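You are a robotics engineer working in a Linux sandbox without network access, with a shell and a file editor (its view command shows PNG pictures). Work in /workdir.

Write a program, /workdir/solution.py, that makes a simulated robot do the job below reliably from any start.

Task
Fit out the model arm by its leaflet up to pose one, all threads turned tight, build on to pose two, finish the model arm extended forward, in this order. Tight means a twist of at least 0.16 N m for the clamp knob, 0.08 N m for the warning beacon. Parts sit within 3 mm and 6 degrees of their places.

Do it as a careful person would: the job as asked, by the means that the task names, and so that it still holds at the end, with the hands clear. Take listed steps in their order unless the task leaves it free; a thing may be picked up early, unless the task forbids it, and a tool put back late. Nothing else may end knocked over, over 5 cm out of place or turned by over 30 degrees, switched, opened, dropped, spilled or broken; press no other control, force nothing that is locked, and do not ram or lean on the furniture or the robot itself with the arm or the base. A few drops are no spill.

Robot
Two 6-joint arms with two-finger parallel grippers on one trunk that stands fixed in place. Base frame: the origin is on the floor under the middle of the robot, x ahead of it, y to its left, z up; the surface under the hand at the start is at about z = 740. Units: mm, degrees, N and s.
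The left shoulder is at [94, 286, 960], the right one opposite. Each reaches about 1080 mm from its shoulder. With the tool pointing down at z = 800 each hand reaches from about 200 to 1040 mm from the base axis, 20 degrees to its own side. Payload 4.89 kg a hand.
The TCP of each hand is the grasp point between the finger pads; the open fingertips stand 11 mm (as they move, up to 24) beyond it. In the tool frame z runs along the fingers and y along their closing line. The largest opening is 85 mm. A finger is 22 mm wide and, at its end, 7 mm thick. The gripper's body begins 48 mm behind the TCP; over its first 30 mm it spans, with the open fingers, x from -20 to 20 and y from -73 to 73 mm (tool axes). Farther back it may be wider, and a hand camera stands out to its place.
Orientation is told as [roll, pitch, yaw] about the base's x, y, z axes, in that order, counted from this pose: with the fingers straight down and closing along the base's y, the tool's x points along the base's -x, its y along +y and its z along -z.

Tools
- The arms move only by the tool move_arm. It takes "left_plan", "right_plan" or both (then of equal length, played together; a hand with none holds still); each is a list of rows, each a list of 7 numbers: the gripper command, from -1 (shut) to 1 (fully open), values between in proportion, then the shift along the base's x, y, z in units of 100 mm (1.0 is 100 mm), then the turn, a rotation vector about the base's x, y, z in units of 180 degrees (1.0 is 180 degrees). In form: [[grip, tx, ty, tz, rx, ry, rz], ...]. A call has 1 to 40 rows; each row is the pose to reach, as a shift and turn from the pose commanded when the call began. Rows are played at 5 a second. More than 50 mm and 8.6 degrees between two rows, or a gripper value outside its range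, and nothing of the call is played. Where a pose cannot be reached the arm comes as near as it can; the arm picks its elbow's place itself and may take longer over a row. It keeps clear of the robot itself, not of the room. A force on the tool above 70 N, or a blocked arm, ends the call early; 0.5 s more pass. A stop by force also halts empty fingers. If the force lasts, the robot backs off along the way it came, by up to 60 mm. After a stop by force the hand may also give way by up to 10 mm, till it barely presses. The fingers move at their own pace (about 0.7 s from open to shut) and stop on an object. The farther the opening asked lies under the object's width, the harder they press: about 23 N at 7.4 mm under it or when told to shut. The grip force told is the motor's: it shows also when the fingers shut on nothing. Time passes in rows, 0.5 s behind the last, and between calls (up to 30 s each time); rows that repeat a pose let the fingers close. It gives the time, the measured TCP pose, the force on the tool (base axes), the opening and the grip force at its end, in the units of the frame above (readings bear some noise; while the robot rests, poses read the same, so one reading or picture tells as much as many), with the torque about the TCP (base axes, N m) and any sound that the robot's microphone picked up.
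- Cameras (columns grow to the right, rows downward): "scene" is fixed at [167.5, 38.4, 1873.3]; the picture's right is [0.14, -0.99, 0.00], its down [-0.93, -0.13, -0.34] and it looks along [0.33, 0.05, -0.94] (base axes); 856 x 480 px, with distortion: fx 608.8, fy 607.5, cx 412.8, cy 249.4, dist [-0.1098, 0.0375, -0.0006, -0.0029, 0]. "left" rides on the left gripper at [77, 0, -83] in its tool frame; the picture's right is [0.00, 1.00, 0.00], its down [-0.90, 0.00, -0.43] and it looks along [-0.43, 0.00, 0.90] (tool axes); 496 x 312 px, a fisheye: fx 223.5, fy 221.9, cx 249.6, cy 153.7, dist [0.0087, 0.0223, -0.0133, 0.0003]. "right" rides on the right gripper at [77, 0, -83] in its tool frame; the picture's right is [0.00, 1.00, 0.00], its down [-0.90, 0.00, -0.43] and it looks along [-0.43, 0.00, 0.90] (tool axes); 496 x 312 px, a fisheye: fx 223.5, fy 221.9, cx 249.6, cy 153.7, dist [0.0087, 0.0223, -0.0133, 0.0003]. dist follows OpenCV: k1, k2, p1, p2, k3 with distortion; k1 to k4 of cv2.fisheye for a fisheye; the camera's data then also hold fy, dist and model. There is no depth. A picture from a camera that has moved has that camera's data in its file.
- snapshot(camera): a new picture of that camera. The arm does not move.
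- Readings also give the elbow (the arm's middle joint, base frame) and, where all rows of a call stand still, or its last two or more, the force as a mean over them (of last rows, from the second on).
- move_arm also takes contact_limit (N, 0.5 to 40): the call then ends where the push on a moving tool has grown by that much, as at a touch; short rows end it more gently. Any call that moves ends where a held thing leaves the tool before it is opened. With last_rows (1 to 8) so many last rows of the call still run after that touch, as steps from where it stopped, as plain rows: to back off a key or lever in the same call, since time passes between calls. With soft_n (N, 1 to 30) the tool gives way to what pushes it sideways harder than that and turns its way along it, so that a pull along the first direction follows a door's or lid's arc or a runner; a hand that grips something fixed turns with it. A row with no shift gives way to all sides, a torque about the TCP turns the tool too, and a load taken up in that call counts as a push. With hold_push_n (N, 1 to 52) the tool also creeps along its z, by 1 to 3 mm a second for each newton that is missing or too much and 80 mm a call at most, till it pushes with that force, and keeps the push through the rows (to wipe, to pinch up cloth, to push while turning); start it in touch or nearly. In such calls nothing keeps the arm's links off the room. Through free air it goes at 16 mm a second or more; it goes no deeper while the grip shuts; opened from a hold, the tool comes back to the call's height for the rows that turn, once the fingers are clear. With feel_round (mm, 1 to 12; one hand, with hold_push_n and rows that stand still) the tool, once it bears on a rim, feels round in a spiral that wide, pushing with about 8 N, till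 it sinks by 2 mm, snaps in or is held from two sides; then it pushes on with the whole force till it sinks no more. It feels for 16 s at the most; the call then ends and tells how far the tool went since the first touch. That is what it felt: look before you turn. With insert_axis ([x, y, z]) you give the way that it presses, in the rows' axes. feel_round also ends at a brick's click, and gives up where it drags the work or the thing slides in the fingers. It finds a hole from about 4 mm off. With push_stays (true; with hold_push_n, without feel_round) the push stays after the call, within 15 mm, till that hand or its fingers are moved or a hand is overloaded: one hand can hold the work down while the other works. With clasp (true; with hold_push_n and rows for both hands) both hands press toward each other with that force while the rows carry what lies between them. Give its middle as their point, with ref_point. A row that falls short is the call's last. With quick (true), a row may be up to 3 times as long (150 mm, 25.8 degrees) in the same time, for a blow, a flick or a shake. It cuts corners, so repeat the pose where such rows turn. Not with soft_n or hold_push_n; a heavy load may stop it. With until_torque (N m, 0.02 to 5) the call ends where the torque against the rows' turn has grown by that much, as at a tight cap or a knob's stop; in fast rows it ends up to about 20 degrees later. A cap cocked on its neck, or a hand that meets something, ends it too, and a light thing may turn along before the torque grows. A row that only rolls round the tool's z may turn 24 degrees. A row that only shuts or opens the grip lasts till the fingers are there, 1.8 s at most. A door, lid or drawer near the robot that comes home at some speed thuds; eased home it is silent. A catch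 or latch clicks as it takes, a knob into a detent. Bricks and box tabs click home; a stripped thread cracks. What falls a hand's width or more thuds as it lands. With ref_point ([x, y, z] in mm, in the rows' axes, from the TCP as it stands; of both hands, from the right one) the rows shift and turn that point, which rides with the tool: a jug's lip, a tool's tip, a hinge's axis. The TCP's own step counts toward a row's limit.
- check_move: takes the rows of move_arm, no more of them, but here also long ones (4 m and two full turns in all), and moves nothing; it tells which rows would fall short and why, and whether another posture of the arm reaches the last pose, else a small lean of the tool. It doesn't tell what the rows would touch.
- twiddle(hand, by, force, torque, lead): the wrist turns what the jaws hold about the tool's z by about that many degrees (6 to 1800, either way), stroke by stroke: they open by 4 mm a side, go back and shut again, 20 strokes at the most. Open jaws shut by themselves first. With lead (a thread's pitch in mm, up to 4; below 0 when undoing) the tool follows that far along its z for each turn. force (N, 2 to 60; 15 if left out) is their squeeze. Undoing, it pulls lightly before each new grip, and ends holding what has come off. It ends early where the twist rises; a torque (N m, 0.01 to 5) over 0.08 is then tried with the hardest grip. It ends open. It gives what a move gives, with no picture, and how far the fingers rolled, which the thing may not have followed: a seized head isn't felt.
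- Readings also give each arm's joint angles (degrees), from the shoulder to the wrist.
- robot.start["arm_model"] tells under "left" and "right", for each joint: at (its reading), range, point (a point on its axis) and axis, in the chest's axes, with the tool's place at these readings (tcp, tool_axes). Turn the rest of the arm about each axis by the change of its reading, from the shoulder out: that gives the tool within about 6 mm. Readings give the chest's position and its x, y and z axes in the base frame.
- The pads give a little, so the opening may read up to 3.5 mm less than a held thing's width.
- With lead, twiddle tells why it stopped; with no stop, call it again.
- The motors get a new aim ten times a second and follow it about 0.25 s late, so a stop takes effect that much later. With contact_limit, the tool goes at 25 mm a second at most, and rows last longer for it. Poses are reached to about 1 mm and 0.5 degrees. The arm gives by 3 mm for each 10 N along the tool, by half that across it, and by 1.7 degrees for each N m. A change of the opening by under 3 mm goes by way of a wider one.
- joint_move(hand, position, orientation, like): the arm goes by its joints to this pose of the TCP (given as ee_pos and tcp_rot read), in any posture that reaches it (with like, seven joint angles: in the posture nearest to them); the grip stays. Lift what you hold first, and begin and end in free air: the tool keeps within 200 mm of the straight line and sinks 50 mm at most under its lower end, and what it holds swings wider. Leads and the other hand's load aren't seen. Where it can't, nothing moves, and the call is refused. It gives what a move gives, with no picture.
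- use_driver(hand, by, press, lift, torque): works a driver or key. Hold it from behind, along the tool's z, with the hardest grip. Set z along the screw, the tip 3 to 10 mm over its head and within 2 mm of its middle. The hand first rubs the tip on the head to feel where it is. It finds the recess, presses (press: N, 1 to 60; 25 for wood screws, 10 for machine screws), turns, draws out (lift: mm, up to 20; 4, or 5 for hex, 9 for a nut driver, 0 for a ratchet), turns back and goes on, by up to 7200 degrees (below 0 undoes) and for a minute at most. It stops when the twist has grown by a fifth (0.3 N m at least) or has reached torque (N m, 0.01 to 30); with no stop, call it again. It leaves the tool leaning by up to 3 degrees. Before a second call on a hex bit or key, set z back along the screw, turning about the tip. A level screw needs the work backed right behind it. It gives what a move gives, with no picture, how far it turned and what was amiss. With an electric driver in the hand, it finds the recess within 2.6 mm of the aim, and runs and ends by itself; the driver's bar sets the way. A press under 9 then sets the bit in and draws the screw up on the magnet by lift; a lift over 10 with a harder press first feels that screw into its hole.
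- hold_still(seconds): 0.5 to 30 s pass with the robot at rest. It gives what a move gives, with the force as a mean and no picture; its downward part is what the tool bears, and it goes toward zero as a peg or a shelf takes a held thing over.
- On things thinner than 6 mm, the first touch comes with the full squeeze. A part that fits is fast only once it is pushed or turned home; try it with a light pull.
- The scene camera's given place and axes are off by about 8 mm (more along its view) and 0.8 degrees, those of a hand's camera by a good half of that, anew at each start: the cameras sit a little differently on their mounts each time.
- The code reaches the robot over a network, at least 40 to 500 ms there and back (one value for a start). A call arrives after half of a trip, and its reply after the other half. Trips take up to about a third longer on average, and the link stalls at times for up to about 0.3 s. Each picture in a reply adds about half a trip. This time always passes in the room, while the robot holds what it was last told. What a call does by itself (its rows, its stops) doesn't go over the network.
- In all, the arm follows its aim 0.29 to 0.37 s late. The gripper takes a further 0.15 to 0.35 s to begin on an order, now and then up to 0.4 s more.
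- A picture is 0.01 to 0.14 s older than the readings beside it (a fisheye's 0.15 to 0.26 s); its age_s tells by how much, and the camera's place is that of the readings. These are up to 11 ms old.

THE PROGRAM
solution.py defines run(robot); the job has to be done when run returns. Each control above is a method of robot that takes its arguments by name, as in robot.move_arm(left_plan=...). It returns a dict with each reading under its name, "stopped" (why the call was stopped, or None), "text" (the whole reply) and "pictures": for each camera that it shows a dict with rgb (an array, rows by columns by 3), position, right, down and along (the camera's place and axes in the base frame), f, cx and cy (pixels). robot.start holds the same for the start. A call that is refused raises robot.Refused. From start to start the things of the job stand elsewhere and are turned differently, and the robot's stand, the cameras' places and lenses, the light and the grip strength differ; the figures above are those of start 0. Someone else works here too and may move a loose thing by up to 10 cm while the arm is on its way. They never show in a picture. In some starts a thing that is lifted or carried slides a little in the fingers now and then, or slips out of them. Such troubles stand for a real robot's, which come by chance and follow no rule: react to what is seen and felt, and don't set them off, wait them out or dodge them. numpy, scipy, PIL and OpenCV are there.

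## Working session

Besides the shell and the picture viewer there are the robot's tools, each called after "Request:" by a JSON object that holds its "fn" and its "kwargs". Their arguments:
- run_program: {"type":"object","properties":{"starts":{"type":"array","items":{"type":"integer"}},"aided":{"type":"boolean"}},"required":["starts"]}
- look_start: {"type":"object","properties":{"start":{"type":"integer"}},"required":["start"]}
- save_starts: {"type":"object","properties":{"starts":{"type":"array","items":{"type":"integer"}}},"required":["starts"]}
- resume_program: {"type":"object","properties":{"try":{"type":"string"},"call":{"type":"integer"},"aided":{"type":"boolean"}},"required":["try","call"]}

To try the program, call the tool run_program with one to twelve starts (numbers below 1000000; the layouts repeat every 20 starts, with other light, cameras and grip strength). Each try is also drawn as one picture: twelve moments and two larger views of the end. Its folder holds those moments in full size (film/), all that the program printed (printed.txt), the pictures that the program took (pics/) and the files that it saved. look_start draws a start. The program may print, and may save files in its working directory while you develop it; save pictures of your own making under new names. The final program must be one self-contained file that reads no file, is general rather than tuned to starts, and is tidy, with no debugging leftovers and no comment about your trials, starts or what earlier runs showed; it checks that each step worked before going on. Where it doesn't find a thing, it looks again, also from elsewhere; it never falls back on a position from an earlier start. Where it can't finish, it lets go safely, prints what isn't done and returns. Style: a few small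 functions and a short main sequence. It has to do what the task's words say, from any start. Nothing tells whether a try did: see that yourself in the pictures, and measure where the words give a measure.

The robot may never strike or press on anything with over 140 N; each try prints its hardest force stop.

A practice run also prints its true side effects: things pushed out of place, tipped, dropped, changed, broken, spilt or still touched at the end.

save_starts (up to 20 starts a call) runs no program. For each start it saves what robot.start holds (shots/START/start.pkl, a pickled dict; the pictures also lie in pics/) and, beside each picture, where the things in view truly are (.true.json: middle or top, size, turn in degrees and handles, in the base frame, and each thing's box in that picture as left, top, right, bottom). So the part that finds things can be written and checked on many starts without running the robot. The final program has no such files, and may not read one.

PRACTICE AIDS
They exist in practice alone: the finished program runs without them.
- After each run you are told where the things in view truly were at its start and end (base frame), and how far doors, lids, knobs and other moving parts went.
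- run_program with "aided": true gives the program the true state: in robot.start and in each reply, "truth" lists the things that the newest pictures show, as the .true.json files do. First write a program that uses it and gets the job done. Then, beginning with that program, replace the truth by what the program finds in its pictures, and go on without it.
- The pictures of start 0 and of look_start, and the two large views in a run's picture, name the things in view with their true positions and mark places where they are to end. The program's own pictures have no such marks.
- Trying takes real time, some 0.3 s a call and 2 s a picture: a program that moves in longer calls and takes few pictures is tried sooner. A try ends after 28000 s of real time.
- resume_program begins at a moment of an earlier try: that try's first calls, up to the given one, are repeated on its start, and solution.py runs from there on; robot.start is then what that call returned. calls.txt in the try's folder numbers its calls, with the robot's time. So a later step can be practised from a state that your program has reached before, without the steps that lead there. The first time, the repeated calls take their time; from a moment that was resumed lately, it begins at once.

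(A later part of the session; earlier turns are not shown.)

```bash
cd /workdir; cat src/c_arm.py src/e_hand.py
```

```text
# ---------------------------------------------------------------- the robot's arms

UPPER_ARM, FOREARM, WRIST_ASIDE, WRIST_STEP, TOOL_LENGTH = 425.0, 392.0, 134.0, 100.0, 242.0
CAMERA_MOUNT = np.array([[0, -0.9027, -0.4302, 77], [1, 0, 0, 0], [0, -0.4302, 0.9027, -83], [0, 0, 0, 1]])
WIDEST = 85.0


def fingertip(gap):
    """How far the fingertips stand beyond the TCP."""
    return np.sqrt(57.0 ** 2 - (gap / 2 - 5) ** 2) - 32.3


def gripper_balls(gap):
    """The gripper and its camera as balls (x, y, z, radius) in the tool frame, with the room that they need."""
    tip, inner = fingertip(gap), gap / 2
    balls = [(0, 0, -112, 48), (0, 0, -145, 50), (0, 0, -180, 55), (0, 0, -68, 24),
             (82, 0, -95, 31), (55, 0, -118, 22)]
    for side in (-1, 1):
        balls += [(x, side * (inner + y), tip - z, 1.2) for x in (-11, 0, 11) for y in (0, 7) for z in (0, 8, 16)]
        balls += [(x, side * y, z, radius) for x in (-1, 1) for x, y, z, radius in (
            (5 * x, inner + 8, tip - 25, 8), (4 * x, inner + 14, tip - 38, 11), (10 * x, inner + 9, tip - 45, 10),
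            (5 * x, inner + 24, tip - 51, 10), (10 * x, inner / 2 + 10, -48, 11))]
        balls += [(0, side * (inner / 2 + 43), tip / 2 - 63, 15), (0, side * 59, -64 - gap / 4, 15),
                  (0, side * 30, -72, 25)]
    return np.array(balls, float)


def gripper_solids(gap):
    """What of the gripper stands in its own camera's view."""
    tip, inner = fingertip(gap), gap / 2
    solids = [Prism(oblong(44, 170), -100, -50)]
    for side in (-1, 1):
        solids += [Prism(oblong(25, 16), tip - 40, tip + 2, None, frame((0, side * (inner + 7), 0))),
                   Prism(oblong(42, 70 - inner), -55, tip - 32, None, frame((0, side * (37 + inner / 2), 0)))]
    return solids


class Kinematics:
    """One arm's joints and links for given tool poses, with the elbow up."""

    def __init__(self, side, start):
        model = start["arm_model"][side]
        self.sign = 1.0 if side == "left" else -1.0
        self.shoulder = np.add(start["chest position"], model["point"][0])
        self.limits = np.delete(model["range"], 2, axis=0)

    def axes(self, at, along):
        """The wrist's centre from the shoulder, and the axes: ahead, aside and of the wrist's middle joint."""
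        wrist = at - TOOL_LENGTH * along - self.shoulder
        swing = np.arcsin(np.minimum(WRIST_ASIDE / np.hypot(wrist[:, 0], wrist[:, 1]), 1))
        heading = np.arctan2(wrist[:, 1], wrist[:, 0]) + self.sign * swing
        ahead = np.c_[np.cos(heading), np.sin(heading), np.zeros(len(at))]
        aside = np.cross((0, 0, 1), ahead)
        return wrist, ahead, aside, unit(np.cross(along, aside))

    def solve(self, poses):
        """The six joint angles for each pose (not a number out of reach), and the links as balls."""
        across, along = poses[:, :3, 0], poses[:, :3, 2]
        wrist, ahead, aside, middle = self.axes(poses[:, :3, 3], along)
        end = wrist - WRIST_STEP * middle
        out, up = (end * ahead).sum(1), end[:, 2]
        cosine = (out ** 2 + up ** 2 - UPPER_ARM ** 2 - FOREARM ** 2) / (2 * UPPER_ARM * FOREARM)
        bend = np.arccos(np.where(abs(cosine) < 1, cosine, np.nan))
        lean = np.arctan2(out, up) - np.arctan2(FOREARM * np.sin(bend), UPPER_ARM + FOREARM * np.cos(bend))
        joints = np.degrees(np.c_[
            -self.sign * np.arctan2(ahead[:, 1], ahead[:, 0]), lean, bend,
            lean + bend + np.arctan2(middle[:, 2], (middle * ahead).sum(1)),
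            np.arccos(np.clip(-self.sign * (along * aside).sum(1), -1, 1)),
            self.sign * np.arctan2((across * np.cross(along, middle)).sum(1), -(across * middle).sum(1))])
        elbow = UPPER_ARM * (np.sin(lean)[:, None] * ahead + np.cos(lean)[:, None] * (0, 0, 1))
        outward = self.sign * aside
        forearm_end = end + 127 * outward
        centres = [wrist + k * along for k in (-25, 25)] + [end + k * middle for k in (-25, 15, 55)]
        centres += [end + k * outward for k in (45, 90, 150)]
        centres += [forearm_end + k * (elbow - forearm_end) for k in (0, 0.15, 0.3, 0.5)]
        centres = np.nan_to_num(np.stack(centres, 1)) + self.shoulder
        return joints, np.concatenate([centres, np.full(centres.shape[:2] + (1,), 60.0)], 2)

    def slack(self, joints):
        """How many degrees the joints stay within their ranges, and away from a stretched elbow or wrist."""
        low = np.maximum(self.limits[:, 0], (-180, -180, 14, -180, 22, -180)) + 4
        high = np.minimum(self.limits[:, 1], (180, 180, 160, 270, 158, 180)) - 4
        return np.nan_to_num(np.minimum(joints - low, high - joints).min(1), nan=-100.0)

    def sweep(self, start, end, step=25.0, turn=5.0):
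        """Tool poses along a straight line, rolling the way that the last joint can."""
        rolls = self.solve(np.array([start, end]))[0][:, 5] * self.sign
        tilt = np.degrees(np.arccos(np.clip(start[:3, 2] @ end[:3, 2], -1, 1)))
        length = np.linalg.norm(end[:3, 3] - start[:3, 3])
        count = int(max(length / step, (tilt + abs(rolls[1] - rolls[0])) / turn + length / 100)) + 1
        share = np.arange(1, count + 1)[:, None] / count
        at = start[:3, 3] + share * (end[:3, 3] - start[:3, 3])
        along = unit(start[:3, 2] + share * (end[:3, 2] - start[:3, 2]))
        middle = self.axes(at, along)[3]
        roll = np.radians(rolls[0] + share * (rolls[1] - rolls[0]))
        across = np.sin(roll) * np.cross(along, middle) - np.cos(roll) * middle
        poses = np.tile(np.eye(4), (count, 1, 1))
        poses[:, :3] = np.stack([across, np.cross(along, across), along, at], 2)
        return poses


# ---------------------------------------------------------------- a hand

HIGH = 380.0  # above the table, clear of the upright model


class Hand:
    """One arm with its gripper and camera."""

    def __init__(self, robot, side, world):
        self.robot, self.side, self.world = robot, side, world
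        self.arm = Kinematics(side, robot.start)
        self.camera = Camera(robot.start["pictures"][side])
        self.reading, self.sounds = robot.start, []
        self.opening = WIDEST
        self.held = self.grip = None  # a part, and its pose in the tool frame
        self.bias = self.read("ee_pos") - View(robot.start["pictures"][side], self.camera, WIDEST).tool[:3, 3]
        self.goal, self.aim = self.pose, self.told  # where the hand was sent last, and what it was told for that
        self.allowance = np.zeros(6)  # for the arm's error

    def read(self, name):
        return np.array(self.reading[f"{self.side}_{name}"], float)

    @property
    def told(self):
        return tool_pose(self.read("ee_pos"), *self.read("tcp_rot"))

    @property
    def pose(self):
        return shifted(self.told, self.camera.shift - self.bias)

    @property
    def gap(self):
        return float(min(self.read("finger_gap"), WIDEST))

    @property
    def holding(self):
        return self.held is not None and self.opening == 0 and self.gap > self.held.width(self.grip[1, :3]) - 6

    def call(self, tool, **arguments):
        """Use one of the robot's tools; tells why it was stopped, if it was."""
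        try:
            self.reading = getattr(self.robot, tool)(**arguments)
        except self.robot.Refused as refusal:
            raise Trouble(f"{tool} was refused: {refusal}") from refusal
        self.sounds += [line for line in self.reading["text"].splitlines() if line.startswith("heard")]
        if self.reading["stopped"] or tool == "twiddle":
            self.goal, self.aim, self.allowance = self.pose, self.told, np.zeros(6)
        return self.reading["stopped"]

    def look(self):
        self.call("hold_still", seconds=0.5)
        view = View(self.robot.snapshot(camera=self.side)["pictures"][self.side], self.camera, self.gap)
        self.bias += 0.3 * (self.pose - view.tool)[:3, 3]
        return view

    def play(self, poses, openings=None, **options):
        """One row for each pose. The rows allow for the arm's present error, most of which outlasts a short move."""
        if np.linalg.norm(self.read("wrist_force")) < 4:
            self.allowance = steps_between(self.aim, self.told) * 75 / (100 + distance_between(self.pose, poses[-1]))
        steps = steps_between(self.aim, shifted(poses, self.bias - self.camera.shift)) - self.allowance
        grips = 2 * np.broadcast_to(self.opening if openings is None else openings, len(poses)) / WIDEST - 1
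        rows = np.c_[grips, steps / np.repeat((100, 180), 3)]
        stopped = self.call("move_arm", **{f"{self.side}_plan": rows.tolist()}, **options)
        if not stopped:
            self.goal, self.aim = poses[-1], stepped(self.aim, steps[-1])
        return stopped

    def follow(self, path, step=40.0, turn=7.5, **options):
        """Move through the poses in rows of even pace; tells why it was stopped, if it was."""
        path = np.array([self.goal, *path])
        lengths = distance_between(path[:-1], path[1:])
        marks = np.r_[0, np.cumsum(np.maximum(lengths / step, angle_between(path[:-1], path[1:]) / turn) + 1e-6)]
        times = np.linspace(0, marks[-1], int(marks[-1]) + 2)[1:]
        rows = np.tile(np.eye(4), (len(times), 1, 1))
        rows[:, :3, 3] = np.transpose([np.interp(times, marks, path[:, k, 3]) for k in range(3)])
        rows[:, :3, :3] = Slerp(marks, Rotation.from_matrix(path[:, :3, :3]))(times).as_matrix()
        for chunk in np.array_split(rows, (len(rows) + 19) // 20):
            stopped = self.play(np.r_[chunk, chunk[-1:]], **options)
            if stopped:
                return stopped
        return None

    def open(self, opening):
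        self.opening = float(np.clip(opening, 0, WIDEST))
        self.play(self.goal[None])

    def room(self, poses, gap, bodies, load=()):
        """For each pose, the room round each ball of the arm and of its load, and the slack of its joints."""
        joints, links = self.arm.solve(poses)
        balls = np.r_[gripper_balls(gap), np.reshape(load, (-1, 4))]
        placed = np.dstack([carry(poses, balls[:, :3]), np.tile(balls[:, 3], (len(poses), 1))])
        return self.world.room(np.concatenate([placed, links], 1), bodies), self.arm.slack(joints)

    def ways(self, start, end):
        """Lists of poses to pass through: straight, or away from the model, over it and in front of it."""
        ends, base = np.array([start, end]), self.world.base[:3, 3]
        ways = [[start, end]]
        for away, height, front in itertools.product((0, 50), (0, 110, 180, 260, HIGH), (1000, -150, -260)):
            cleared = shifted(ends, away * unit((ends[:, :3, 3] - base) * (1, 1, 0)))
            raised = shifted(cleared, np.outer(np.maximum(base[2] + height - ends[:, 2, 3], 0), (0, 0, 1)))
            drawn = shifted(raised, np.outer(np.minimum(base[0] + front - cleared[:, 0, 3], 0), (1, 0, 0)))
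            ways += [[start, *drawn, end], [start, cleared[0], raised[0], *drawn, raised[1], cleared[1], end]]
        lengths = [sum(distance_between(*pair) for pair in itertools.pairwise(way)).round() for way in ways]
        return [ways[index] for index in np.unique(lengths, return_index=True)[1]]

    def route(self, end):
        """The shortest roomy path to the pose, or else the roomiest; None if there is none."""
        start, bodies = self.pose, self.world.bodies(but=self.held)
        solids = self.held.solids if self.held else ()
        load = [(*carry(self.grip, [solid.middle])[0], 0.8 * solid.radius) for solid in solids]
        ends = np.array([start, end])
        margins = self.room(ends, self.gap, bodies, load)[0].min(1) - 1
        most, roomiest = min(margins.min(), 5), None
        for way in self.ways(start, end):
            path = np.concatenate([self.arm.sweep(*pair) for pair in itertools.pairwise(way)])
            room, slack = self.room(path, self.gap, bodies, load)
            wanted = np.minimum((margins + 0.05 * distance_between(path[:, None], ends)).min(1), 14)
            if slack.min() > -2 and (room.min(1) > wanted).all():
                return path
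            if slack.min() > -2 and room.min() > most:
                most, roomiest = room.min() + 0.5, path
        return roomiest

    def reach_any(self, poses):
        """Go to the first of the poses that there is a way to; tells whether there was one."""
        path = next((path for path in map(self.route, poses) if path is not None), None)
        if path is not None:
            self.go(path)
        return path is not None

    def travel(self, end):
        if not self.reach_any([end]):
            raise Trouble(f"the {self.side} hand has no clear way")

    def go(self, path, **options):
        """Follow a path that should be free."""
        stopped = self.follow(path, **options)
        if stopped or distance_between(self.pose, path[-1]) > 14:
            raise Trouble(f"the {self.side} hand was held up: {stopped or 'out of reach'}")

    def park(self):
        self.travel(tool_pose((430, 500 * self.arm.sign, self.world.table + HIGH)))

    def look_at(self, target, pitch, yaw=0, distance=210, marks=None):
        """A view of the target, from as near to that direction as is clear and as lets the marks show."""
        choices = grid(range(-60, 21, 10), range(-90, 91, 15), (0, 40, 90, 150))
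        costs = abs(choices - (pitch, yaw, 0)) @ (1, 0.5, 0.3)
        choices, costs = choices[costs.argsort()[:250]], np.sort(costs)[:250]
        poses = np.array([tool_pose(target, 0, *choice[:2]) for choice in choices])
        sights = unit(CAMERA_MOUNT[:3, 2] - 0.15 * CAMERA_MOUNT[:3, 1]) * (distance + choices[:, 2:])
        poses = poses @ shifted(np.eye(4), -sights - CAMERA_MOUNT[:3, 3])
        room, slack = self.room(poses, self.gap, self.world.bodies(but=self.held))
        clear = np.flatnonzero((room.min(1) > 20) & (slack > 5))
        if marks is not None:
            model = self.world.model()
            costs[clear] += [200 * hidden(model, eye, marks).mean() for eye in (poses[clear] @ CAMERA_MOUNT)[:, :3, 3]]
        if not self.reach_any(poses[sorted(clear, key=costs.item)[:6]]):
            raise Trouble(f"the {self.side} hand finds no place to look from")
        return self.look()
```

```bash
cd /workdir; cat src/f_plan.py
```

```text
# ---------------------------------------------------------------- choosing grips

SPARE = 14.0  # how much wider than a thing the fingers open to take it
LOOSE = 8.0  # and to leave it
APPROACH = 70.0  # from how far they come in a straight line
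STROKE = 115  # of the wrist on a thread
PITCH = 1.25  # of the threads
LEAD_IN = 4.5  # how far a threaded part slides on before its thread takes
UP = np.array([0.0, 0.0, 1.0])


def grasps(part):
    """Tool poses that grip the part where it lies, across its axis, with the fingertips just off the table."""
    middle = carry(part.pose, [(0, 0, part.middle)])[0]
    height = max(middle[2] - 9, part.foot(part.pose) + 2.5)
    poses = []
    for turn in range(0, 360, 15 if part.round else 90):
        closing = spin(turn)[:3, 1]
        x, y, z = part.pose[:3, :3] @ closing
        for lean in range(-55, 56, 5) if abs(z) < 0.13 else ():
            aside = np.clip(lean / 4, -9, 9)
            tip = (*middle[:2], height + (11 - abs(aside)) * abs(np.sin(np.radians(lean))))
            pose = tool_pose(tip, 0, lean, np.degrees(np.arctan2(-x, y)))
            poses.append(pose @ frame((aside, 0, -fingertip(part.width(closing)))))
    return np.array(poses).reshape(-1, 4, 4)


def strain(hand, paths, gap, bodies):
    """For each row of tool poses, a cost that grows near things and near joint limits; infinite if it is blocked."""
    slack = hand.arm.slack(hand.arm.solve(paths.reshape(-1, 4, 4))[0]).reshape(paths.shape[:2]).min(1)
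    costs = np.where(slack > 0, np.maximum(20 - slack, 0) / 5, np.inf)
    reached = np.flatnonzero(slack > 0)
    if len(reached):
        room = hand.room(paths[reached].reshape(-1, 4, 4), gap, bodies)[0].reshape(len(reached), paths.shape[1], -1)
        costs[reached] += np.square(np.maximum(14 - room.min(1), 0)).sum(1) / 150
        costs[reached[room.min((1, 2)) < 0.5]] = np.inf
    return costs


def awkwardness(poses):
    """A cost that favours a tool that points down, with its camera towards the robot."""
    return 10 * (1 + poses[..., 2, 2]) + 1 - poses[..., 1, 1]


def approaches(tools):
    return np.stack([backed(tools, distance) for distance in (0, 20, 45, APPROACH)], 1)


def deliveries(tools, way_out, threaded):
    """The poses that each tool pose is reached through along the way out, and turned through on a thread."""
    poses = [shifted(tools, way_out * distance) for distance in (0, 15, 40, APPROACH)]
    if threaded:
        poses += [shifted(tools, way_out * height) @ spin(angle) for angle in range(0, STROKE + 6, 15) for height in (0, 8)]
    return np.stack(poses, 1)


def choose_grip(hands, part, goals, way_out, threaded=False):
    """The best hand and grip to bring the part to one of the goals, with that goal's index; None if none will do."""
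    tools, bodies = grasps(part), hands[0].world.bodies(but=part)
    grips = np.linalg.inv(tools) @ part.pose
    ends = goals @ np.linalg.inv(grips)[:, None]
    widths = part.width(grips[:, 1, :3]).round(-1)
    best, choice = np.inf, None
    for hand, width in itertools.product(hands, set(widths)):
        alike = np.flatnonzero(widths == width)
        width = part.width(grips[alike[0], 1, :3])
        taking = np.full(len(tools), np.inf)
        taking[alike] = strain(hand, approaches(tools[alike]), width + SPARE, bodies) + awkwardness(tools[alike])
        usable = np.isfinite(taking)[:, None] & (ends[..., 2, 2] < (-0.999 if threaded else -0.3))
        if not usable.any():
            continue
        _, first, same = np.unique(ends[usable].round(1) + 0.0, return_index=True, return_inverse=True, axis=0)
        paths = deliveries(ends[usable][first], way_out, threaded)
        costs = strain(hand, paths, width + (SPARE if threaded else LOOSE), bodies)[same] + awkwardness(ends[usable])
        grasp, goal = np.nonzero(usable)
        costs += taking[grasp] - hand.arm.sign * (part.pose[1, 3] + goals[0, 1, 3]) / 600
        if costs.min() < best:
            best, choice = costs.min(), (hand, grips[grasp[costs.argmin()]], goal[costs.argmin()])
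    return choice


def resting_places(world, part):
    """For each way that the part can lie, its poses at a free spot on the table."""
    spot = frame(world.free_spot(part))
    return [np.concatenate([spot @ spin(yaw) @ rest @ part.alike() for yaw in range(0, 360, 45)]) for rest in part.rests]


def choose_move(hands, part, aside=False):
    """A hand, a grip and the part's turn on its seat; no turn if it is to go aside, or must be laid down better."""
    world = hands[0].world
    peg_unseen = part.round and part.folds and part.pose[2, 2] < 0.9  # a square peg's turn shows from above only
    if part.perched or not (aside or peg_unseen):
        turns = np.eye(4)[None] if part.perched else part.alike()
        choice = choose_grip(hands, part, world.seat(part) @ turns, world.seat(part)[:3, 2], bool(part.torque))
        if choice:
            return *choice[:2], turns[choice[2]]
    for goals in () if part.perched else resting_places(world, part):
        choice = choose_grip(hands, part, goals, UP)
        if choice:
            return *choice[:2], None
    raise Trouble(f"no grip takes the {part.name}")


def choose_rest(hand):
    """The best pose to lay the held part down in."""
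    bodies = hand.world.bodies(but=hand.held)
    for height, goals in itertools.product((0, 5, 15), resting_places(hand.world, hand.held)):
        tools = shifted(goals @ np.linalg.inv(hand.grip), UP * height)
        costs = strain(hand, deliveries(tools, UP, False), hand.gap + LOOSE, bodies) + awkwardness(tools)
        if np.isfinite(costs.min()):
            return goals[costs.argmin()]
    raise Trouble(f"there is no place for the {hand.held.name}")


# To turn a joint: the link that is held, its middle along the hinge, distances along it, its thickness and its width.
HOLDS = {"waist": ("shoulder", -5, (45, 55), 20, 46.5), "shoulder": ("shoulder", -5, (55, 65), 20, 45.5),
         "elbow": ("elbow", 15, (45, 55), 17.4, 37), "wrist": ("wrist", 15, (29, 32), None, 36)}


def choose_hold(hands, joint, angle):
    """The best hand and grip to turn a joint to the angle, with the link's width there.

    The fingers close on the link's narrow sides, so that they can twist it without levering on the joints below.
    """
    world = hands[0].world
    link, middle, distances, thickness, breadth = HOLDS[joint]
    stages = [{joint: stage} for stage in np.linspace(world.angles[joint], angle, 5)]
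    best, choice = np.inf, None
    for hand, skew in itertools.product(hands, (0, -25, 25, -35, 35, -45, 45)):
        width = np.dot(abs(spin(skew)[1, :2]), (thickness, breadth)) if thickness else breadth
        holds = np.array([spin(skew) @ tool_pose((0, 0, distance), 0, lean - 90) @ spin(flip)
                          for distance in distances for lean in (0, 10, 20, 35) for flip in (0, 180)])
        holds = shifted(backed(holds, fingertip(width) - 15), (middle, 0, 0))
        costs = np.full(len(holds), abs(skew) / 12 if thickness else 0.0)
        for stage in stages:
            tools = world.links(**stage)[link] @ holds
            paths = approaches(tools) if stage in (stages[0], stages[-1]) else tools[:, None]
            costs += (strain(hand, paths, width + SPARE, world.bodies(**stage)) + 0.3 * awkwardness(tools)) / len(stages)
        if costs.min() < best:
            best, choice = costs.min(), (hand, holds[costs.argmin()], width)
    if choice is None:
        raise Trouble(f"no grip turns the {joint}")
    return choice
```

```bash
cd /workdir; cat src/g_job.py
```

```text
# ---------------------------------------------------------------- the bench

class Bench:
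    """The two hands and what they know. One hand works while the other waits aside."""

    def __init__(self, robot):
        self.world = World(table=740.0)
        self.hands = [Hand(robot, side, self.world) for side in ("left", "right")]
        self.hand = self.hands[0]

    def use(self, hand):
        if hand is not self.hand:
            self.hand.park()
            self.hand = hand
        return hand

    def overview(self, lines=(700, 500)):
        """Views of the whole table from high up."""
        views = []
        for hand in sorted(self.hands, key=lambda hand: hand is not self.hand):
            self.use(hand).open(WIDEST)
            for x, y in ((lines[1], 350), (lines[0], 350), (lines[0], 110), (lines[1], 110)):
                hand.travel(tool_pose((x, y * hand.arm.sign + 25, self.world.table + HIGH)))
                views.append(hand.look())
        return views

    def survey(self):
        """Find the model and what stands round it, and learn how the cameras sit on the hands."""
        world = self.world
        for hand in self.hands:
            hand.go([shifted(hand.pose, (0, 0, world.table + HIGH - hand.pose[2, 3]))])
        self.hands[1].park()
        views = self.overview()
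        base = spot_base(world, views)
        if base is None:
            views += self.overview(lines=(800, 400))
            base = spot_base(world, views)
        if base is None:
            raise Trouble("the model arm is nowhere to be seen")
        world.base = base
        calibrate(world, views, (6, 4, 3, 2))
        map_clutter(world, views)
        spot_parts(world, views)
        for hand in reversed(self.hands):
            side = hand.arm.sign
            for height, aside, pitch, yaw in ((190, 0, -60, 0), (50, 0, -40, 0), (10, 90, -30, -60), (10, 90, 10, -30)):
                target = carry(world.base, [(0, 25 + aside * side, height)])[0]
                views.append(self.use(hand).look_at(target, pitch, yaw * side, distance=190))
        if calibrate(world, views, (4, 3, 2, 1.5, 1.5)) < 0.5:
            raise Trouble("the model arm does not look as it should")

    def find_again(self, part):
        """Look over the table anew for all loose parts, from other places too if this one doesn't show."""
        views = []
        for lines in ((700, 500), (790, 400)):
            views += self.overview(lines)
            spot_parts(self.world, views)
            if part.pose is not None:
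                return
            part.dropped = True
        raise Trouble(f"the {part.name} is nowhere to be seen")

    def inspect(self, target):
        """Views of a place on the model from above and from the front; they also give its joint angles."""
        views = [self.hand.look_at(target, -10), self.hand.look_at(target, -50)]
        measure_joints(self.world, views)
        return views

    def check_seat(self, part, fast):
        """See whether the part is home on its seat, stands off it or is gone, and note which."""
        seat, part.fitted = self.world.seat(part), True
        proud = measure_seated(self.world, part, self.inspect(seat[:3, 3]))
        part.fitted = fast and proud is not None and proud < 2
        part.perched = proud is not None and not part.fitted
        part.pose = self.world.seat(part) @ frame((0, 0, proud)) if part.perched else None
        part.dropped |= proud is None


# ---------------------------------------------------------------- taking a part and letting it go

def size_up(bench, part, aside):
    """Measure the part from above with the hand that is to take it; gives that view."""
    if part.pose is None:
        bench.find_again(part)
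    hand = bench.use(choose_move(bench.hands, part, aside)[0])
    place = carry(part.pose, [part.centre])[0]
    view = hand.look_at(place, 10, distance=165, marks=carry(part.pose, part.corners[::5]))
    search_loose(bench.world, part, view)
    if not measure_loose(bench.world, part, [view]):
        part.pose = None
        part.not_at.append(place)
        raise Trouble(f"the {part.name} is not where it was")
    return view


def take(hand, part, grip, view=None):
    """Come down on the part and grip it. Given a view of it, first see that it is still there."""
    tool, width = part.pose @ np.linalg.inv(grip), part.width(grip[1, :3])
    hand.open(width + SPARE)
    hand.travel(backed(tool, APPROACH))
    there = not hand.follow([tool], contact_limit=6)
    if there and (view is None or (there := measure_loose(hand.world, part, [view, hand.look()]))):
        tool = part.pose @ np.linalg.inv(grip)
        hand.follow([tool])
        hand.open(0)
        there = abs(hand.gap - width) < 3.5
    if not there:
        hand.open(width + SPARE)
        hand.follow([backed(hand.pose, APPROACH)])
        part.pose, part.perched = None, False
        raise Trouble(f"the {part.name} was not between the fingers")
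    hand.held, hand.grip = part, shifted(grip, (np.linalg.inv(hand.pose) @ tool)[:3, 3] * (1, 0, 1))


def pick_up(bench, part, aside=False):
    """Find the part, grip it and lift it. Gives the grip and the turn that it is to have on its seat, if any."""
    view = size_up(bench, part, aside)
    hand, grip, turn = choose_move(bench.hands, part, aside)
    take(bench.use(hand), part, grip, view)
    hand.go([backed(hand.goal, APPROACH)])
    return grip, turn


def check_held(hand):
    """Make sure that the part is still in the fingers, and follow it if it slid."""
    view = hand.look()
    if not hand.holding:
        raise Trouble(f"the {hand.held.name} slipped out of the fingers")
    hand.grip = measure_held(hand.held, hand.grip, view)


def leave(hand, way_out):
    """Open the fingers and draw them off the part."""
    part, hand.held = hand.held, None
    hand.open(part.width(hand.grip[1, :3]) + LOOSE)
    hand.follow([shifted(hand.pose, way_out * APPROACH)])


def lay_down(hand):
    """Put the held part on a free spot of the table."""
    part, pose = hand.held, choose_rest(hand)
    hand.travel(shifted(pose @ np.linalg.inv(hand.grip), UP * APPROACH))
    check_held(hand)
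    tool = pose @ np.linalg.inv(hand.grip)
    if not hand.follow([shifted(tool, UP * 5)], contact_limit=4):
        hand.follow([shifted(tool, -2 * UP)], step=1, contact_limit=3)
    part.pose, part.perched = pose, False
    leave(hand, UP)


def free_hand(bench):
    """Put down what the hand still holds after trouble; of a part that it lost, see whether it is on its seat."""
    hand, part = bench.hand, bench.hand.held
    if hand.holding:
        lay_down(hand)
    elif part:
        hand.held, part.pose = None, None
        bench.check_seat(part, fast=False)


# ---------------------------------------------------------------- putting a part on

def sight_seat(hand, tool):
    """Measure the held part's seat, with the hand turned as it will be there, so that errors cancel."""
    world, part = hand.world, hand.held
    seat, bodies, views = world.seat(part), world.bodies(but=part), []
    marks = carry(seat, np.c_[circle(14, 8), np.full(8, part.depth + 1)])
    for side in (-1, 1):
        offsets = grid((-30, 0, -55, 30), (30 * side, 55 * side, 0), (10, -20, -50))
        poses = shifted(tool, APPROACH * seat[:3, 2]) @ shifted(np.eye(4), offsets)
        covered = [hidden([*bodies, (pose, gripper_solids(hand.gap)), (pose @ hand.grip, part.solids)],
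                          (pose @ CAMERA_MOUNT)[:3, 3], marks).sum() for pose in poses]
        room, slack = hand.room(poses, hand.gap, bodies)
        costs = 20 * np.array(covered) + distance_between(poses, tool) - 0.8 * abs(offsets[:, 1]).clip(0, 35)
        if hand.reach_any([poses[k] for k in costs.argsort() if room[k].min() > 12 and slack[k] > 0][:4]):
            views.append(hand.look())
            views[-1].load = [(views[-1].tool @ hand.grip, part.solids)]
    return measure_seat(world, part, views)


def standing_off(hand, seat):
    return (hand.pose @ hand.grip - seat)[:3, 3] @ seat[:3, 2]


def engage(hand, seat):
    """Set the held part on its peg or into its socket, feeling round for it with touches too light to move a joint."""
    part = hand.held

    def tool(height, aside=(0, 0)):
        return seat @ frame((*aside, height)) @ np.linalg.inv(hand.grip)

    hand.travel(tool(APPROACH))
    hand.go([tool(part.depth + 14)])
    check_held(hand)
    hand.follow([tool(part.depth + 7), tool(part.depth + 3)], step=4, contact_limit=4)
    for aside in [(0, 0), (0, 0), *circle(1.2, 6), *circle(2.4, 10)]:
        hand.follow([tool(part.depth + 1.5, aside), tool(part.depth - 4.5, aside)], step=0.6,
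                    contact_limit=4.5 if part.link == "wrist" else 6.5)
        if not hand.holding:
            break
        if standing_off(hand, seat) < part.depth - 2.6:
            return
        hand.follow([shifted(hand.pose, 3 * seat[:3, 2])])
    hand.follow([tool(APPROACH)])
    raise Trouble(f"the {part.name} does not go on")


def press_home(hand, seat):
    """Push the part on, harder each time, till it clicks; failing that, it must stand a light pull."""
    part, way_out = hand.held, seat[:3, 2]
    for force in (8, 13, 22):
        hand.follow([shifted(hand.goal, -way_out * (standing_off(hand, seat) + force / 4))], step=1, contact_limit=force)
        if any("snap" in sound for sound in hand.sounds):
            return True
    hand.follow([hand.pose])
    if hand.follow([shifted(hand.pose, 6 * way_out)], step=0.6, contact_limit=8):
        return True
    hand.follow([shifted(hand.pose, APPROACH * way_out)])
    raise Trouble(f"the {part.name} does not click home")


def tighten(hand, seat, grip):
    """Run the part down its thread in a grip so light that it slips at the end, then twist it; tells if it is tight."""
    part, width = hand.held, hand.gap
    run = np.clip(standing_off(hand, seat), 0.1, part.depth - LEAD_IN)
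    hand.follow([shifted(hand.goal, -UP * (standing_off(hand, seat) - run + 1))], step=0.6, contact_limit=3)
    hand.open(width + LOOSE)
    angles = np.linspace(0, STROKE, 6)
    for height in np.arange(run, 0, -PITCH * STROKE / 360):
        start = shifted(seat @ np.linalg.inv(grip), UP * height)
        if hand.play(np.array([start @ spin(angle) for angle in (0, *angles, *angles[::-1])]),
                     [hand.opening] + [width - 2] * 6 + [hand.opening] * 6):
            hand.open(hand.opening)
            hand.go(hand.arm.sweep(hand.pose, start))
    for _ in range(int(run / PITCH * 360 / STROKE) + 5):
        stopped = hand.call("twiddle", hand=hand.side, by=STROKE, force=25, torque=part.torque, lead=PITCH)
        if stopped:
            return "twist" in stopped
        hand.go(hand.arm.sweep(hand.pose, start))
    return False


def fit_part(bench, part):
    """Bring the part onto its seat and drive it home; one that lies badly is only laid down better."""
    if part.perched:
        hand, grip, _ = choose_move(bench.hands, part)
        take(bench.use(hand), part, grip)
        seat = bench.world.seat(part)
    else:
        grip, turn = pick_up(bench, part)
        hand = bench.hand
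        if turn is None:
            return lay_down(hand)
        seat = sight_seat(hand, bench.world.seat(part) @ turn @ np.linalg.inv(hand.grip)) @ turn
        hand.sounds.clear()
        engage(hand, seat)
    fast = tighten(hand, seat, grip) if part.torque else press_home(hand, seat)
    leave(hand, seat[:3, 2])
    bench.check_seat(part, fast)
    if not part.fitted:
        raise Trouble(f"the {part.name} is not home")


def turn_joint(bench, joint, angle):
    """Take the link beyond the joint and swing it to the angle."""
    world, link = bench.world, HOLDS[joint][0]
    hand, hold, width = choose_hold(bench.hands, joint, angle)
    tool = world.links()[link] @ hold
    bench.use(hand).open(width + SPARE)
    hand.travel(backed(tool, APPROACH))
    if not hand.follow([tool], contact_limit=8):
        hand.open(0)
        stages = np.linspace(world.angles[joint], angle + np.copysign(1.5, angle - world.angles[joint]), 30)
        hand.follow([world.links(**{joint: stage})[link] @ hold for stage in stages], step=8, turn=3)
        world.angles[joint] += turn_between(tool, hand.pose) @ world.links()[joint][:3, :3] @ JOINTS[joint][1]
        hand.open(width + SPARE)
    hand.follow([backed(hand.pose, APPROACH)])
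    bench.inspect(world.links()[link][:3, 3])


# ---------------------------------------------------------------- the job

STEPS = ["rear clamp knob", "front clamp knob", "red motor", "stop button", "warning beacon", ("waist", 0),
         "yellow motor", "white encoder", ("shoulder", 60), "green motor", "orange encoder",  # pose one
         ("elbow", 60), "blue motor",  # pose two
         ("wrist", -30), "force sensor", "model hand"]  # extended forward


def undone(world, steps):
    """What these steps ask for and isn't so: joints to turn, then parts to fit."""
    pose = {**START_POSE, **dict(step for step in steps if step not in world.parts)}
    return ([(joint, angle) for joint, angle in pose.items() if abs(world.angles[joint] - angle) > 6]
            + [step for step in steps if step in world.parts and not world.parts[step].fitted])


def work_on(bench, step):
    """Fit a part or turn a joint; before the model leans forward, move aside what would lie under it."""
    world = bench.world
    if step in world.parts:
        fit_part(bench, world.parts[step])
    elif step[0] == "shoulder" and world.in_the_lane():
        pick_up(bench, world.in_the_lane()[0], aside=True)
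        lay_down(bench.hand)
    else:
        turn_joint(bench, *step)


def work_through(bench, steps):
    """Do and redo the steps till they all hold."""
    for _ in range(12):
        try:
            free_hand(bench)
            if undone(bench.world, steps):
                work_on(bench, undone(bench.world, steps)[0])
            if not undone(bench.world, steps):
                return
        except Trouble as trouble:
            print(f"Trying again: {trouble}.")
    raise Trouble("one step does not work out")


def withdraw(bench):
    """Put down what is still held and take the hand away from the model."""
    for action in (lambda: free_hand(bench), bench.hand.park):
        try:
            action()
        except Trouble as trouble:
            print(f"While withdrawing: {trouble}.")


def run(robot):
    bench = Bench(robot)
    try:
        bench.survey()
        for count in range(len(STEPS)):
            work_through(bench, STEPS[:count + 1])
    except Trouble as trouble:
        print(f"Giving up: {trouble}. Not done: {undone(bench.world, STEPS)}")
    withdraw(bench)
```

```bash
cd /workdir; cat src/d_seeing.py src/d_spot.py
```

```text
# ---------------------------------------------------------------- pictures

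MAT = np.array([0.85, 1.0, 0.9])  # the mat's colour in white light
COLOURS = ("unseen", "mat", "black", "light", "red", "orange", "yellow", "green", "blue", "purple")


class Camera:
    """A hand's fisheye: its lens, and what has been learned of its mount and its colour cast."""

    def __init__(self, picture):
        self.focal = np.array([picture["f"], picture["fy"]])
        self.centre = np.array([picture["cx"], picture["cy"]])
        self.bend = np.r_[picture["dist"][::-1], 1.0]
        rows, columns = picture["rgb"].shape[:2]
        self.pixels = np.dstack(np.meshgrid(np.arange(columns), np.arange(rows)))
        offsets = (self.pixels - self.centre) / self.focal
        angle = bent = np.linalg.norm(offsets, axis=2, keepdims=True)
        for _ in range(8):
            angle = bent / np.polyval(self.bend, angle ** 2)
        self.rays = np.dstack([unit(offsets) * np.sin(angle), np.cos(angle)])
        self.lit = bent[..., 0] < 1.02
        self.lit[[0, 1, -2, -1]] = self.lit[:, [0, 1, -2, -1]] = False
        self.mount, self.shift = np.zeros(6), np.zeros(3)
        self.white = None

    def project(self, local):
        aside = np.hypot(local[..., :1], local[..., 1:2]) + 1e-9
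        angle = np.arctan2(aside, local[..., 2:])
        return local[..., :2] / aside * angle * np.polyval(self.bend, angle ** 2) * self.focal + self.centre

    def pose(self, told, mount=None, shift=None):
        """The true pose for a pose that a picture tells."""
        mount = self.mount if mount is None else mount
        return frame(self.shift if shift is None else shift) @ told @ frame(mount[:3], mount[3:])


class View:
    """One picture of a hand's camera."""

    def __init__(self, picture, camera, gap):
        self.camera, self.gap = camera, gap
        self.rgb = picture["rgb"].astype(np.float32)
        axes = Rotation.from_matrix(np.c_[picture["right"], picture["down"], picture["along"]])
        self.told = frame(picture["position"], axes.as_rotvec(degrees=True))
        self.trial = None
        self.load = []  # what is held and hides the things behind it

    @property
    def pose(self):
        return self.camera.pose(self.told) if self.trial is None else self.trial

    def moved(self, pose):
        """The same picture, supposed to be taken from that pose."""
        view = copy.copy(self)
        view.trial = pose
        return view

    @property
    def eye(self):
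        return self.pose[:3, 3]

    @property
    def tool(self):
        return frame(self.camera.shift) @ self.told @ np.linalg.inv(CAMERA_MOUNT)

    @property
    def gripper(self):
        return [(self.tool, gripper_solids(self.gap)), *self.load]

    def project(self, points, pose=None):
        pose = self.pose if pose is None else pose
        return self.camera.project((points - pose[:3, 3]) @ pose[:3, :3])

    def pick_out(self, image, points):
        """What an image of this view holds where the points show; its border stands for all outside."""
        pixels = np.rint(self.project(points)).astype(int)
        return image[pixels[..., 1].clip(0, image.shape[0] - 1), pixels[..., 0].clip(0, image.shape[1] - 1)]

    def on_level(self, pixels, height):
        """Where the rays of the pixels meet a level plane."""
        pixels = np.rint(pixels).astype(int)
        rays = self.camera.rays[pixels[..., 1], pixels[..., 0]] @ self.pose[:3, :3].T
        return self.eye + rays * ((height - self.eye[2]) / np.minimum(rays[..., 2:], -0.01))

    def free(self):
        """The pixels that show the room, not the gripper or the lens's rim."""
        rays = self.camera.rays[::2, ::2]
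        covered = hidden(self.gripper, self.eye, carry(self.pose, 300 * rays.reshape(-1, 3))).reshape(rays.shape[:2])
        return self.camera.lit & (cv2.resize(covered.astype(np.uint8), self.camera.lit.shape[::-1]) == 0)

    def colours(self):
        """Each pixel's index in COLOURS. A camera's first view, mostly of the mat, sets its white."""
        if self.camera.white is None:
            below = self.camera.rays @ self.pose[2, :3] < -0.8
            self.camera.white = MAT / np.median(self.rgb[self.free & below], axis=0)
        rgb = (cv2.GaussianBlur(self.rgb, (0, 0), 0.6) * self.camera.white).astype(np.float32)
        hue, saturation, value = cv2.split(cv2.cvtColor(rgb, cv2.COLOR_RGB2HSV))
        greenish = rgb @ (-0.5, 1, -0.5) > 0.09 * rgb.mean(2)
        mat = greenish & (hue > 85) & (hue < 190) & (saturation < 0.33) & (value > 0.3)
        if (mat & self.free).mean() > 0.05:
            value = value / np.median(value[mat & self.free])
        strong = (saturation > 0.33) & (value > 0.22)
        tints = 4 + np.digitize((hue + 30) % 360 - 30, (14, 39, 90, 180, 245))
        return np.select([~self.free, strong, mat, value < 0.63], [0, tints, 1, 2], 3).astype(np.uint8)

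    def blobs(self, colour):
        """The middle and the size in pixels of each patch of a colour."""
        stats, middles = cv2.connectedComponentsWithStats((self.colours == COLOURS.index(colour)).astype(np.uint8))[2:]
        return middles[1:], stats[1:, cv2.CC_STAT_AREA]
# ---------------------------------------------------------------- finding things by their colours

def likeness(expected):
    """How well each of COLOURS agrees with what a surface is expected to show."""
    agrees = {"around": {"mat": 1.0, "light": 0.6, "black": 0.3}, "black": {"black": 1.0, "light": 0.2},
              "light": {"light": 1.0, "black": 0.3}, "steel": {"light": 1.0, "black": 0.6, "mat": 0.4},
              "grey": {"light": 1.0}, "beige": {"light": 1.0, "yellow": 0.5}}.get(expected, {expected: 1.0})
    return np.array([agrees.get(colour, 0.0) for colour in COLOURS])


def sketch(bodies, eye, cells):
    """Dots on the bodies as the eye sees them, and in a ring round them, by their expected colour."""
    corners = np.concatenate([carry(pose, solid.corners) for pose, solids in bodies for solid in solids])
    middle = (corners.min(0) + corners.max(0)) / 2
    radius = np.linalg.norm(corners - middle, axis=1).max()
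    across = np.linalg.svd([middle - eye])[2][1:]
    steps = np.linspace(-1, 1, cells) * radius * (1 + 10 / cells)
    dots = middle + np.dstack(np.meshgrid(steps, steps)).reshape(-1, 2) @ across
    shares = entries(bodies, eye, dots)
    colours = np.array([None] + [solid.colour for _, solids in bodies for solid in solids])[shares.argmin(0)]
    hit = np.isfinite(shares.min(0))
    dots[hit] = eye + shares.min(0)[hit, None] * (dots[hit] - eye)
    grids = {colour: (colours == colour).reshape(cells, cells).astype(np.uint8) for colour in set(colours) - {None}}
    depths = {colour: cv2.distanceTransform(grid, cv2.DIST_L2, 3).ravel() for colour, grid in grids.items()}
    sketched = {colour: dots[depth > min(1.5, depth.max() - 0.5)] for colour, depth in depths.items()}
    apart = cv2.distanceTransform((~hit).reshape(cells, cells).astype(np.uint8), cv2.DIST_L2, 3).ravel()
    return {**sketched, "around": dots[(apart > 2.5) & (apart < 4.2)]}


def match(views, bodies, shifts, others=(), cells=30):
    """For each shift of the bodies, how well the views' colours agree with them, from 0 to 1."""
    agreed, seen, shown = {}, {}, 0.0
    for view in views:
        sketched = sketch(bodies, view.eye, cells)
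        for colour, dots in sketched.items():
            open_dots = dots[~hidden(others, view.eye, dots)]
            found = view.pick_out(view.colours, open_dots + shifts[:, None])
            agreed[colour] = agreed.get(colour, 0) + likeness(colour)[found].sum(1)
            seen[colour] = seen.get(colour, 0) + (found > 0).sum(1)
            shown = shown + (found > 0).sum(1) / sum(map(len, sketched.values()))
    weights = np.array([np.sqrt(count + 1) for count in seen.values()])
    means = np.array([agreed[colour] / (count + 1) for colour, count in seen.items()])
    return np.exp((weights * np.log(0.95 * means + 0.05)).sum(0) / weights.sum(0)) * np.minimum(shown / 0.7, 1)


def best_match(views, place, poses, reach, others=(), cells=30):
    """Of the poses, shifted level by up to reach, the one where place(pose) agrees best: its score and it."""
    steps = np.linspace(-reach, reach, 7)
    shifts = grid(steps, steps, [0])
    scores = np.array([match(views, place(pose), shifts, others, cells) for pose in poses])
    which, shift = np.unravel_index(scores.argmax(), scores.shape)
    return scores.max(), frame(shifts[shift]) @ poses[which]


def patches(views, colour, height, size):
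    """Places at a height where a view shows a patch of the colour, about that many mm across."""
    found = []
    for view in views:
        middles, areas = view.blobs(colour)
        points = view.on_level(middles, height)
        distances = np.linalg.norm(points - view.eye, axis=1)
        across = np.sqrt(areas) * distances / view.camera.focal[0]
        keep = (areas > 5) & (across > 0.25 * size) & (across < 2 * size) & (distances < 700)
        found += zip(distances[keep], points[keep])
    places = []
    for _, point in sorted(found, key=lambda pair: pair[0]):
        if all(np.linalg.norm(point - place) > 12 for place in places):
            places.append(point)
    return places


def views_of(views, point, others=(), count=3):
    """The nearest views that show the point."""
    showing = [view for view in views
               if view.pick_out(view.free, point) and not hidden(others, view.eye, point[None])[0]]
    return sorted(showing, key=lambda view: np.linalg.norm(view.eye - point))[:count]


def spot_base(world, views):
    """The base's pose, starting from the yellow collar of the stop button; None if it doesn't show."""
    collar = next(solid for solid in LINKS["base"] if solid.colour == "yellow").middle
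    found = [(0.0, None)]
    for point in patches(views, "yellow", world.table + collar[2], 30):
        poses = [frame(point) @ spin(yaw) @ frame(-collar) for yaw in range(-20, 21, 10)]
        near = views_of(views, poses[2][:3, 3])
        if near and match(near[:1], [(poses[2], LINKS["base"])], np.zeros((1, 3)))[0] > 0.25:
            found.append(best_match(near, world.model, poses, 12, cells=50))
    score, pose = max(found, key=lambda pair: pair[0])
    return pose if score > 0.6 else None


def part_candidates(world, part, views):
    """Each place where the part may lie, as a score and a pose."""
    model = world.model()
    mark = next(solid for solid in part.solids if solid.colour == part.colour).middle
    found = []
    for rank, rest in enumerate(part.rests if part.dropped else part.rests[:1]):
        rest = frame(-carry(rest, [mark])[0] * (1, 1, 0)) @ rest
        yaws = range(0, 360 if rest[2, 2] < 0.9 else 360 // part.folds if part.folds else 1, 15)
        for point in patches(views, part.colour, world.table + carry(rest, [mark])[0, 2], part.width()):
            near = views_of(views, point, model)
            if near and world.is_free(point):
                poses = [frame((*point[:2], world.floor(point))) @ spin(yaw) @ rest for yaw in yaws]
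                score, pose = best_match(near, lambda pose: [(pose, part.solids)], poses, 9, model)
                doubts = sum(np.linalg.norm(point - place) < 35 for place in part.not_at)
                found.append((score - 0.02 * bool(rank) - 0.08 * doubts, pose))
    return found


def spot_parts(world, views):
    """Share the places out among the loose parts so that all agree best; a part that doesn't show gets none."""
    parts, places, offers = world.loose(), [], {}
    found = [(score, index, pose) for index, part in enumerate(parts)
             for score, pose in part_candidates(world, part, views) if score > 0.55]
    for score, index, pose in sorted(found, key=lambda entry: -entry[0]):
        centre = carry(pose, [parts[index].centre])[0, :2]
        place = next((k for k, other in enumerate(places) if np.linalg.norm(centre - other) < 22), len(places))
        places += [centre] * (place == len(places))
        offers.setdefault((index, place), (score, pose))
    gains = np.zeros((len(parts), len(places) + len(parts)))
    for pair, (score, _) in offers.items():
        gains[pair] = score - 0.55
    for index, place in zip(*linear_sum_assignment(gains, maximize=True)):
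        parts[index].pose = offers.get((index, place), (0, None))[1]


def map_clutter(world, views):
    """Mark as clutter every wide patch of the table where the views don't show the mat."""
    x, y = np.meshgrid(np.arange(0, 1400, CELL), np.arange(-900, 900, CELL), indexing="ij")
    cells = np.c_[x.ravel(), y.ravel(), np.full(x.size, world.table)]
    shown = np.array([view.pick_out(view.colours, cells) * ~hidden(world.model(), view.eye, cells) for view in views])
    mat = (shown == COLOURS.index("mat")).sum(0) > 0.6 * (shown > 0).sum(0)
    plate = LINKS["base"][0].distance(carry(np.linalg.inv(world.base), cells)) < 25
    covered = (cv2.blur(1.0 * (~mat & ~plate).reshape(x.shape) * (x > 330), (9, 9)) > 0.5).astype(np.uint8)
    covered = cv2.morphologyEx(covered, cv2.MORPH_OPEN, np.ones((19, 19)))
    world.apart = CELL * (cv2.distanceTransform(1 - covered, cv2.DIST_L2, 5)
                          - cv2.distanceTransform(covered, cv2.DIST_L2, 5))
```

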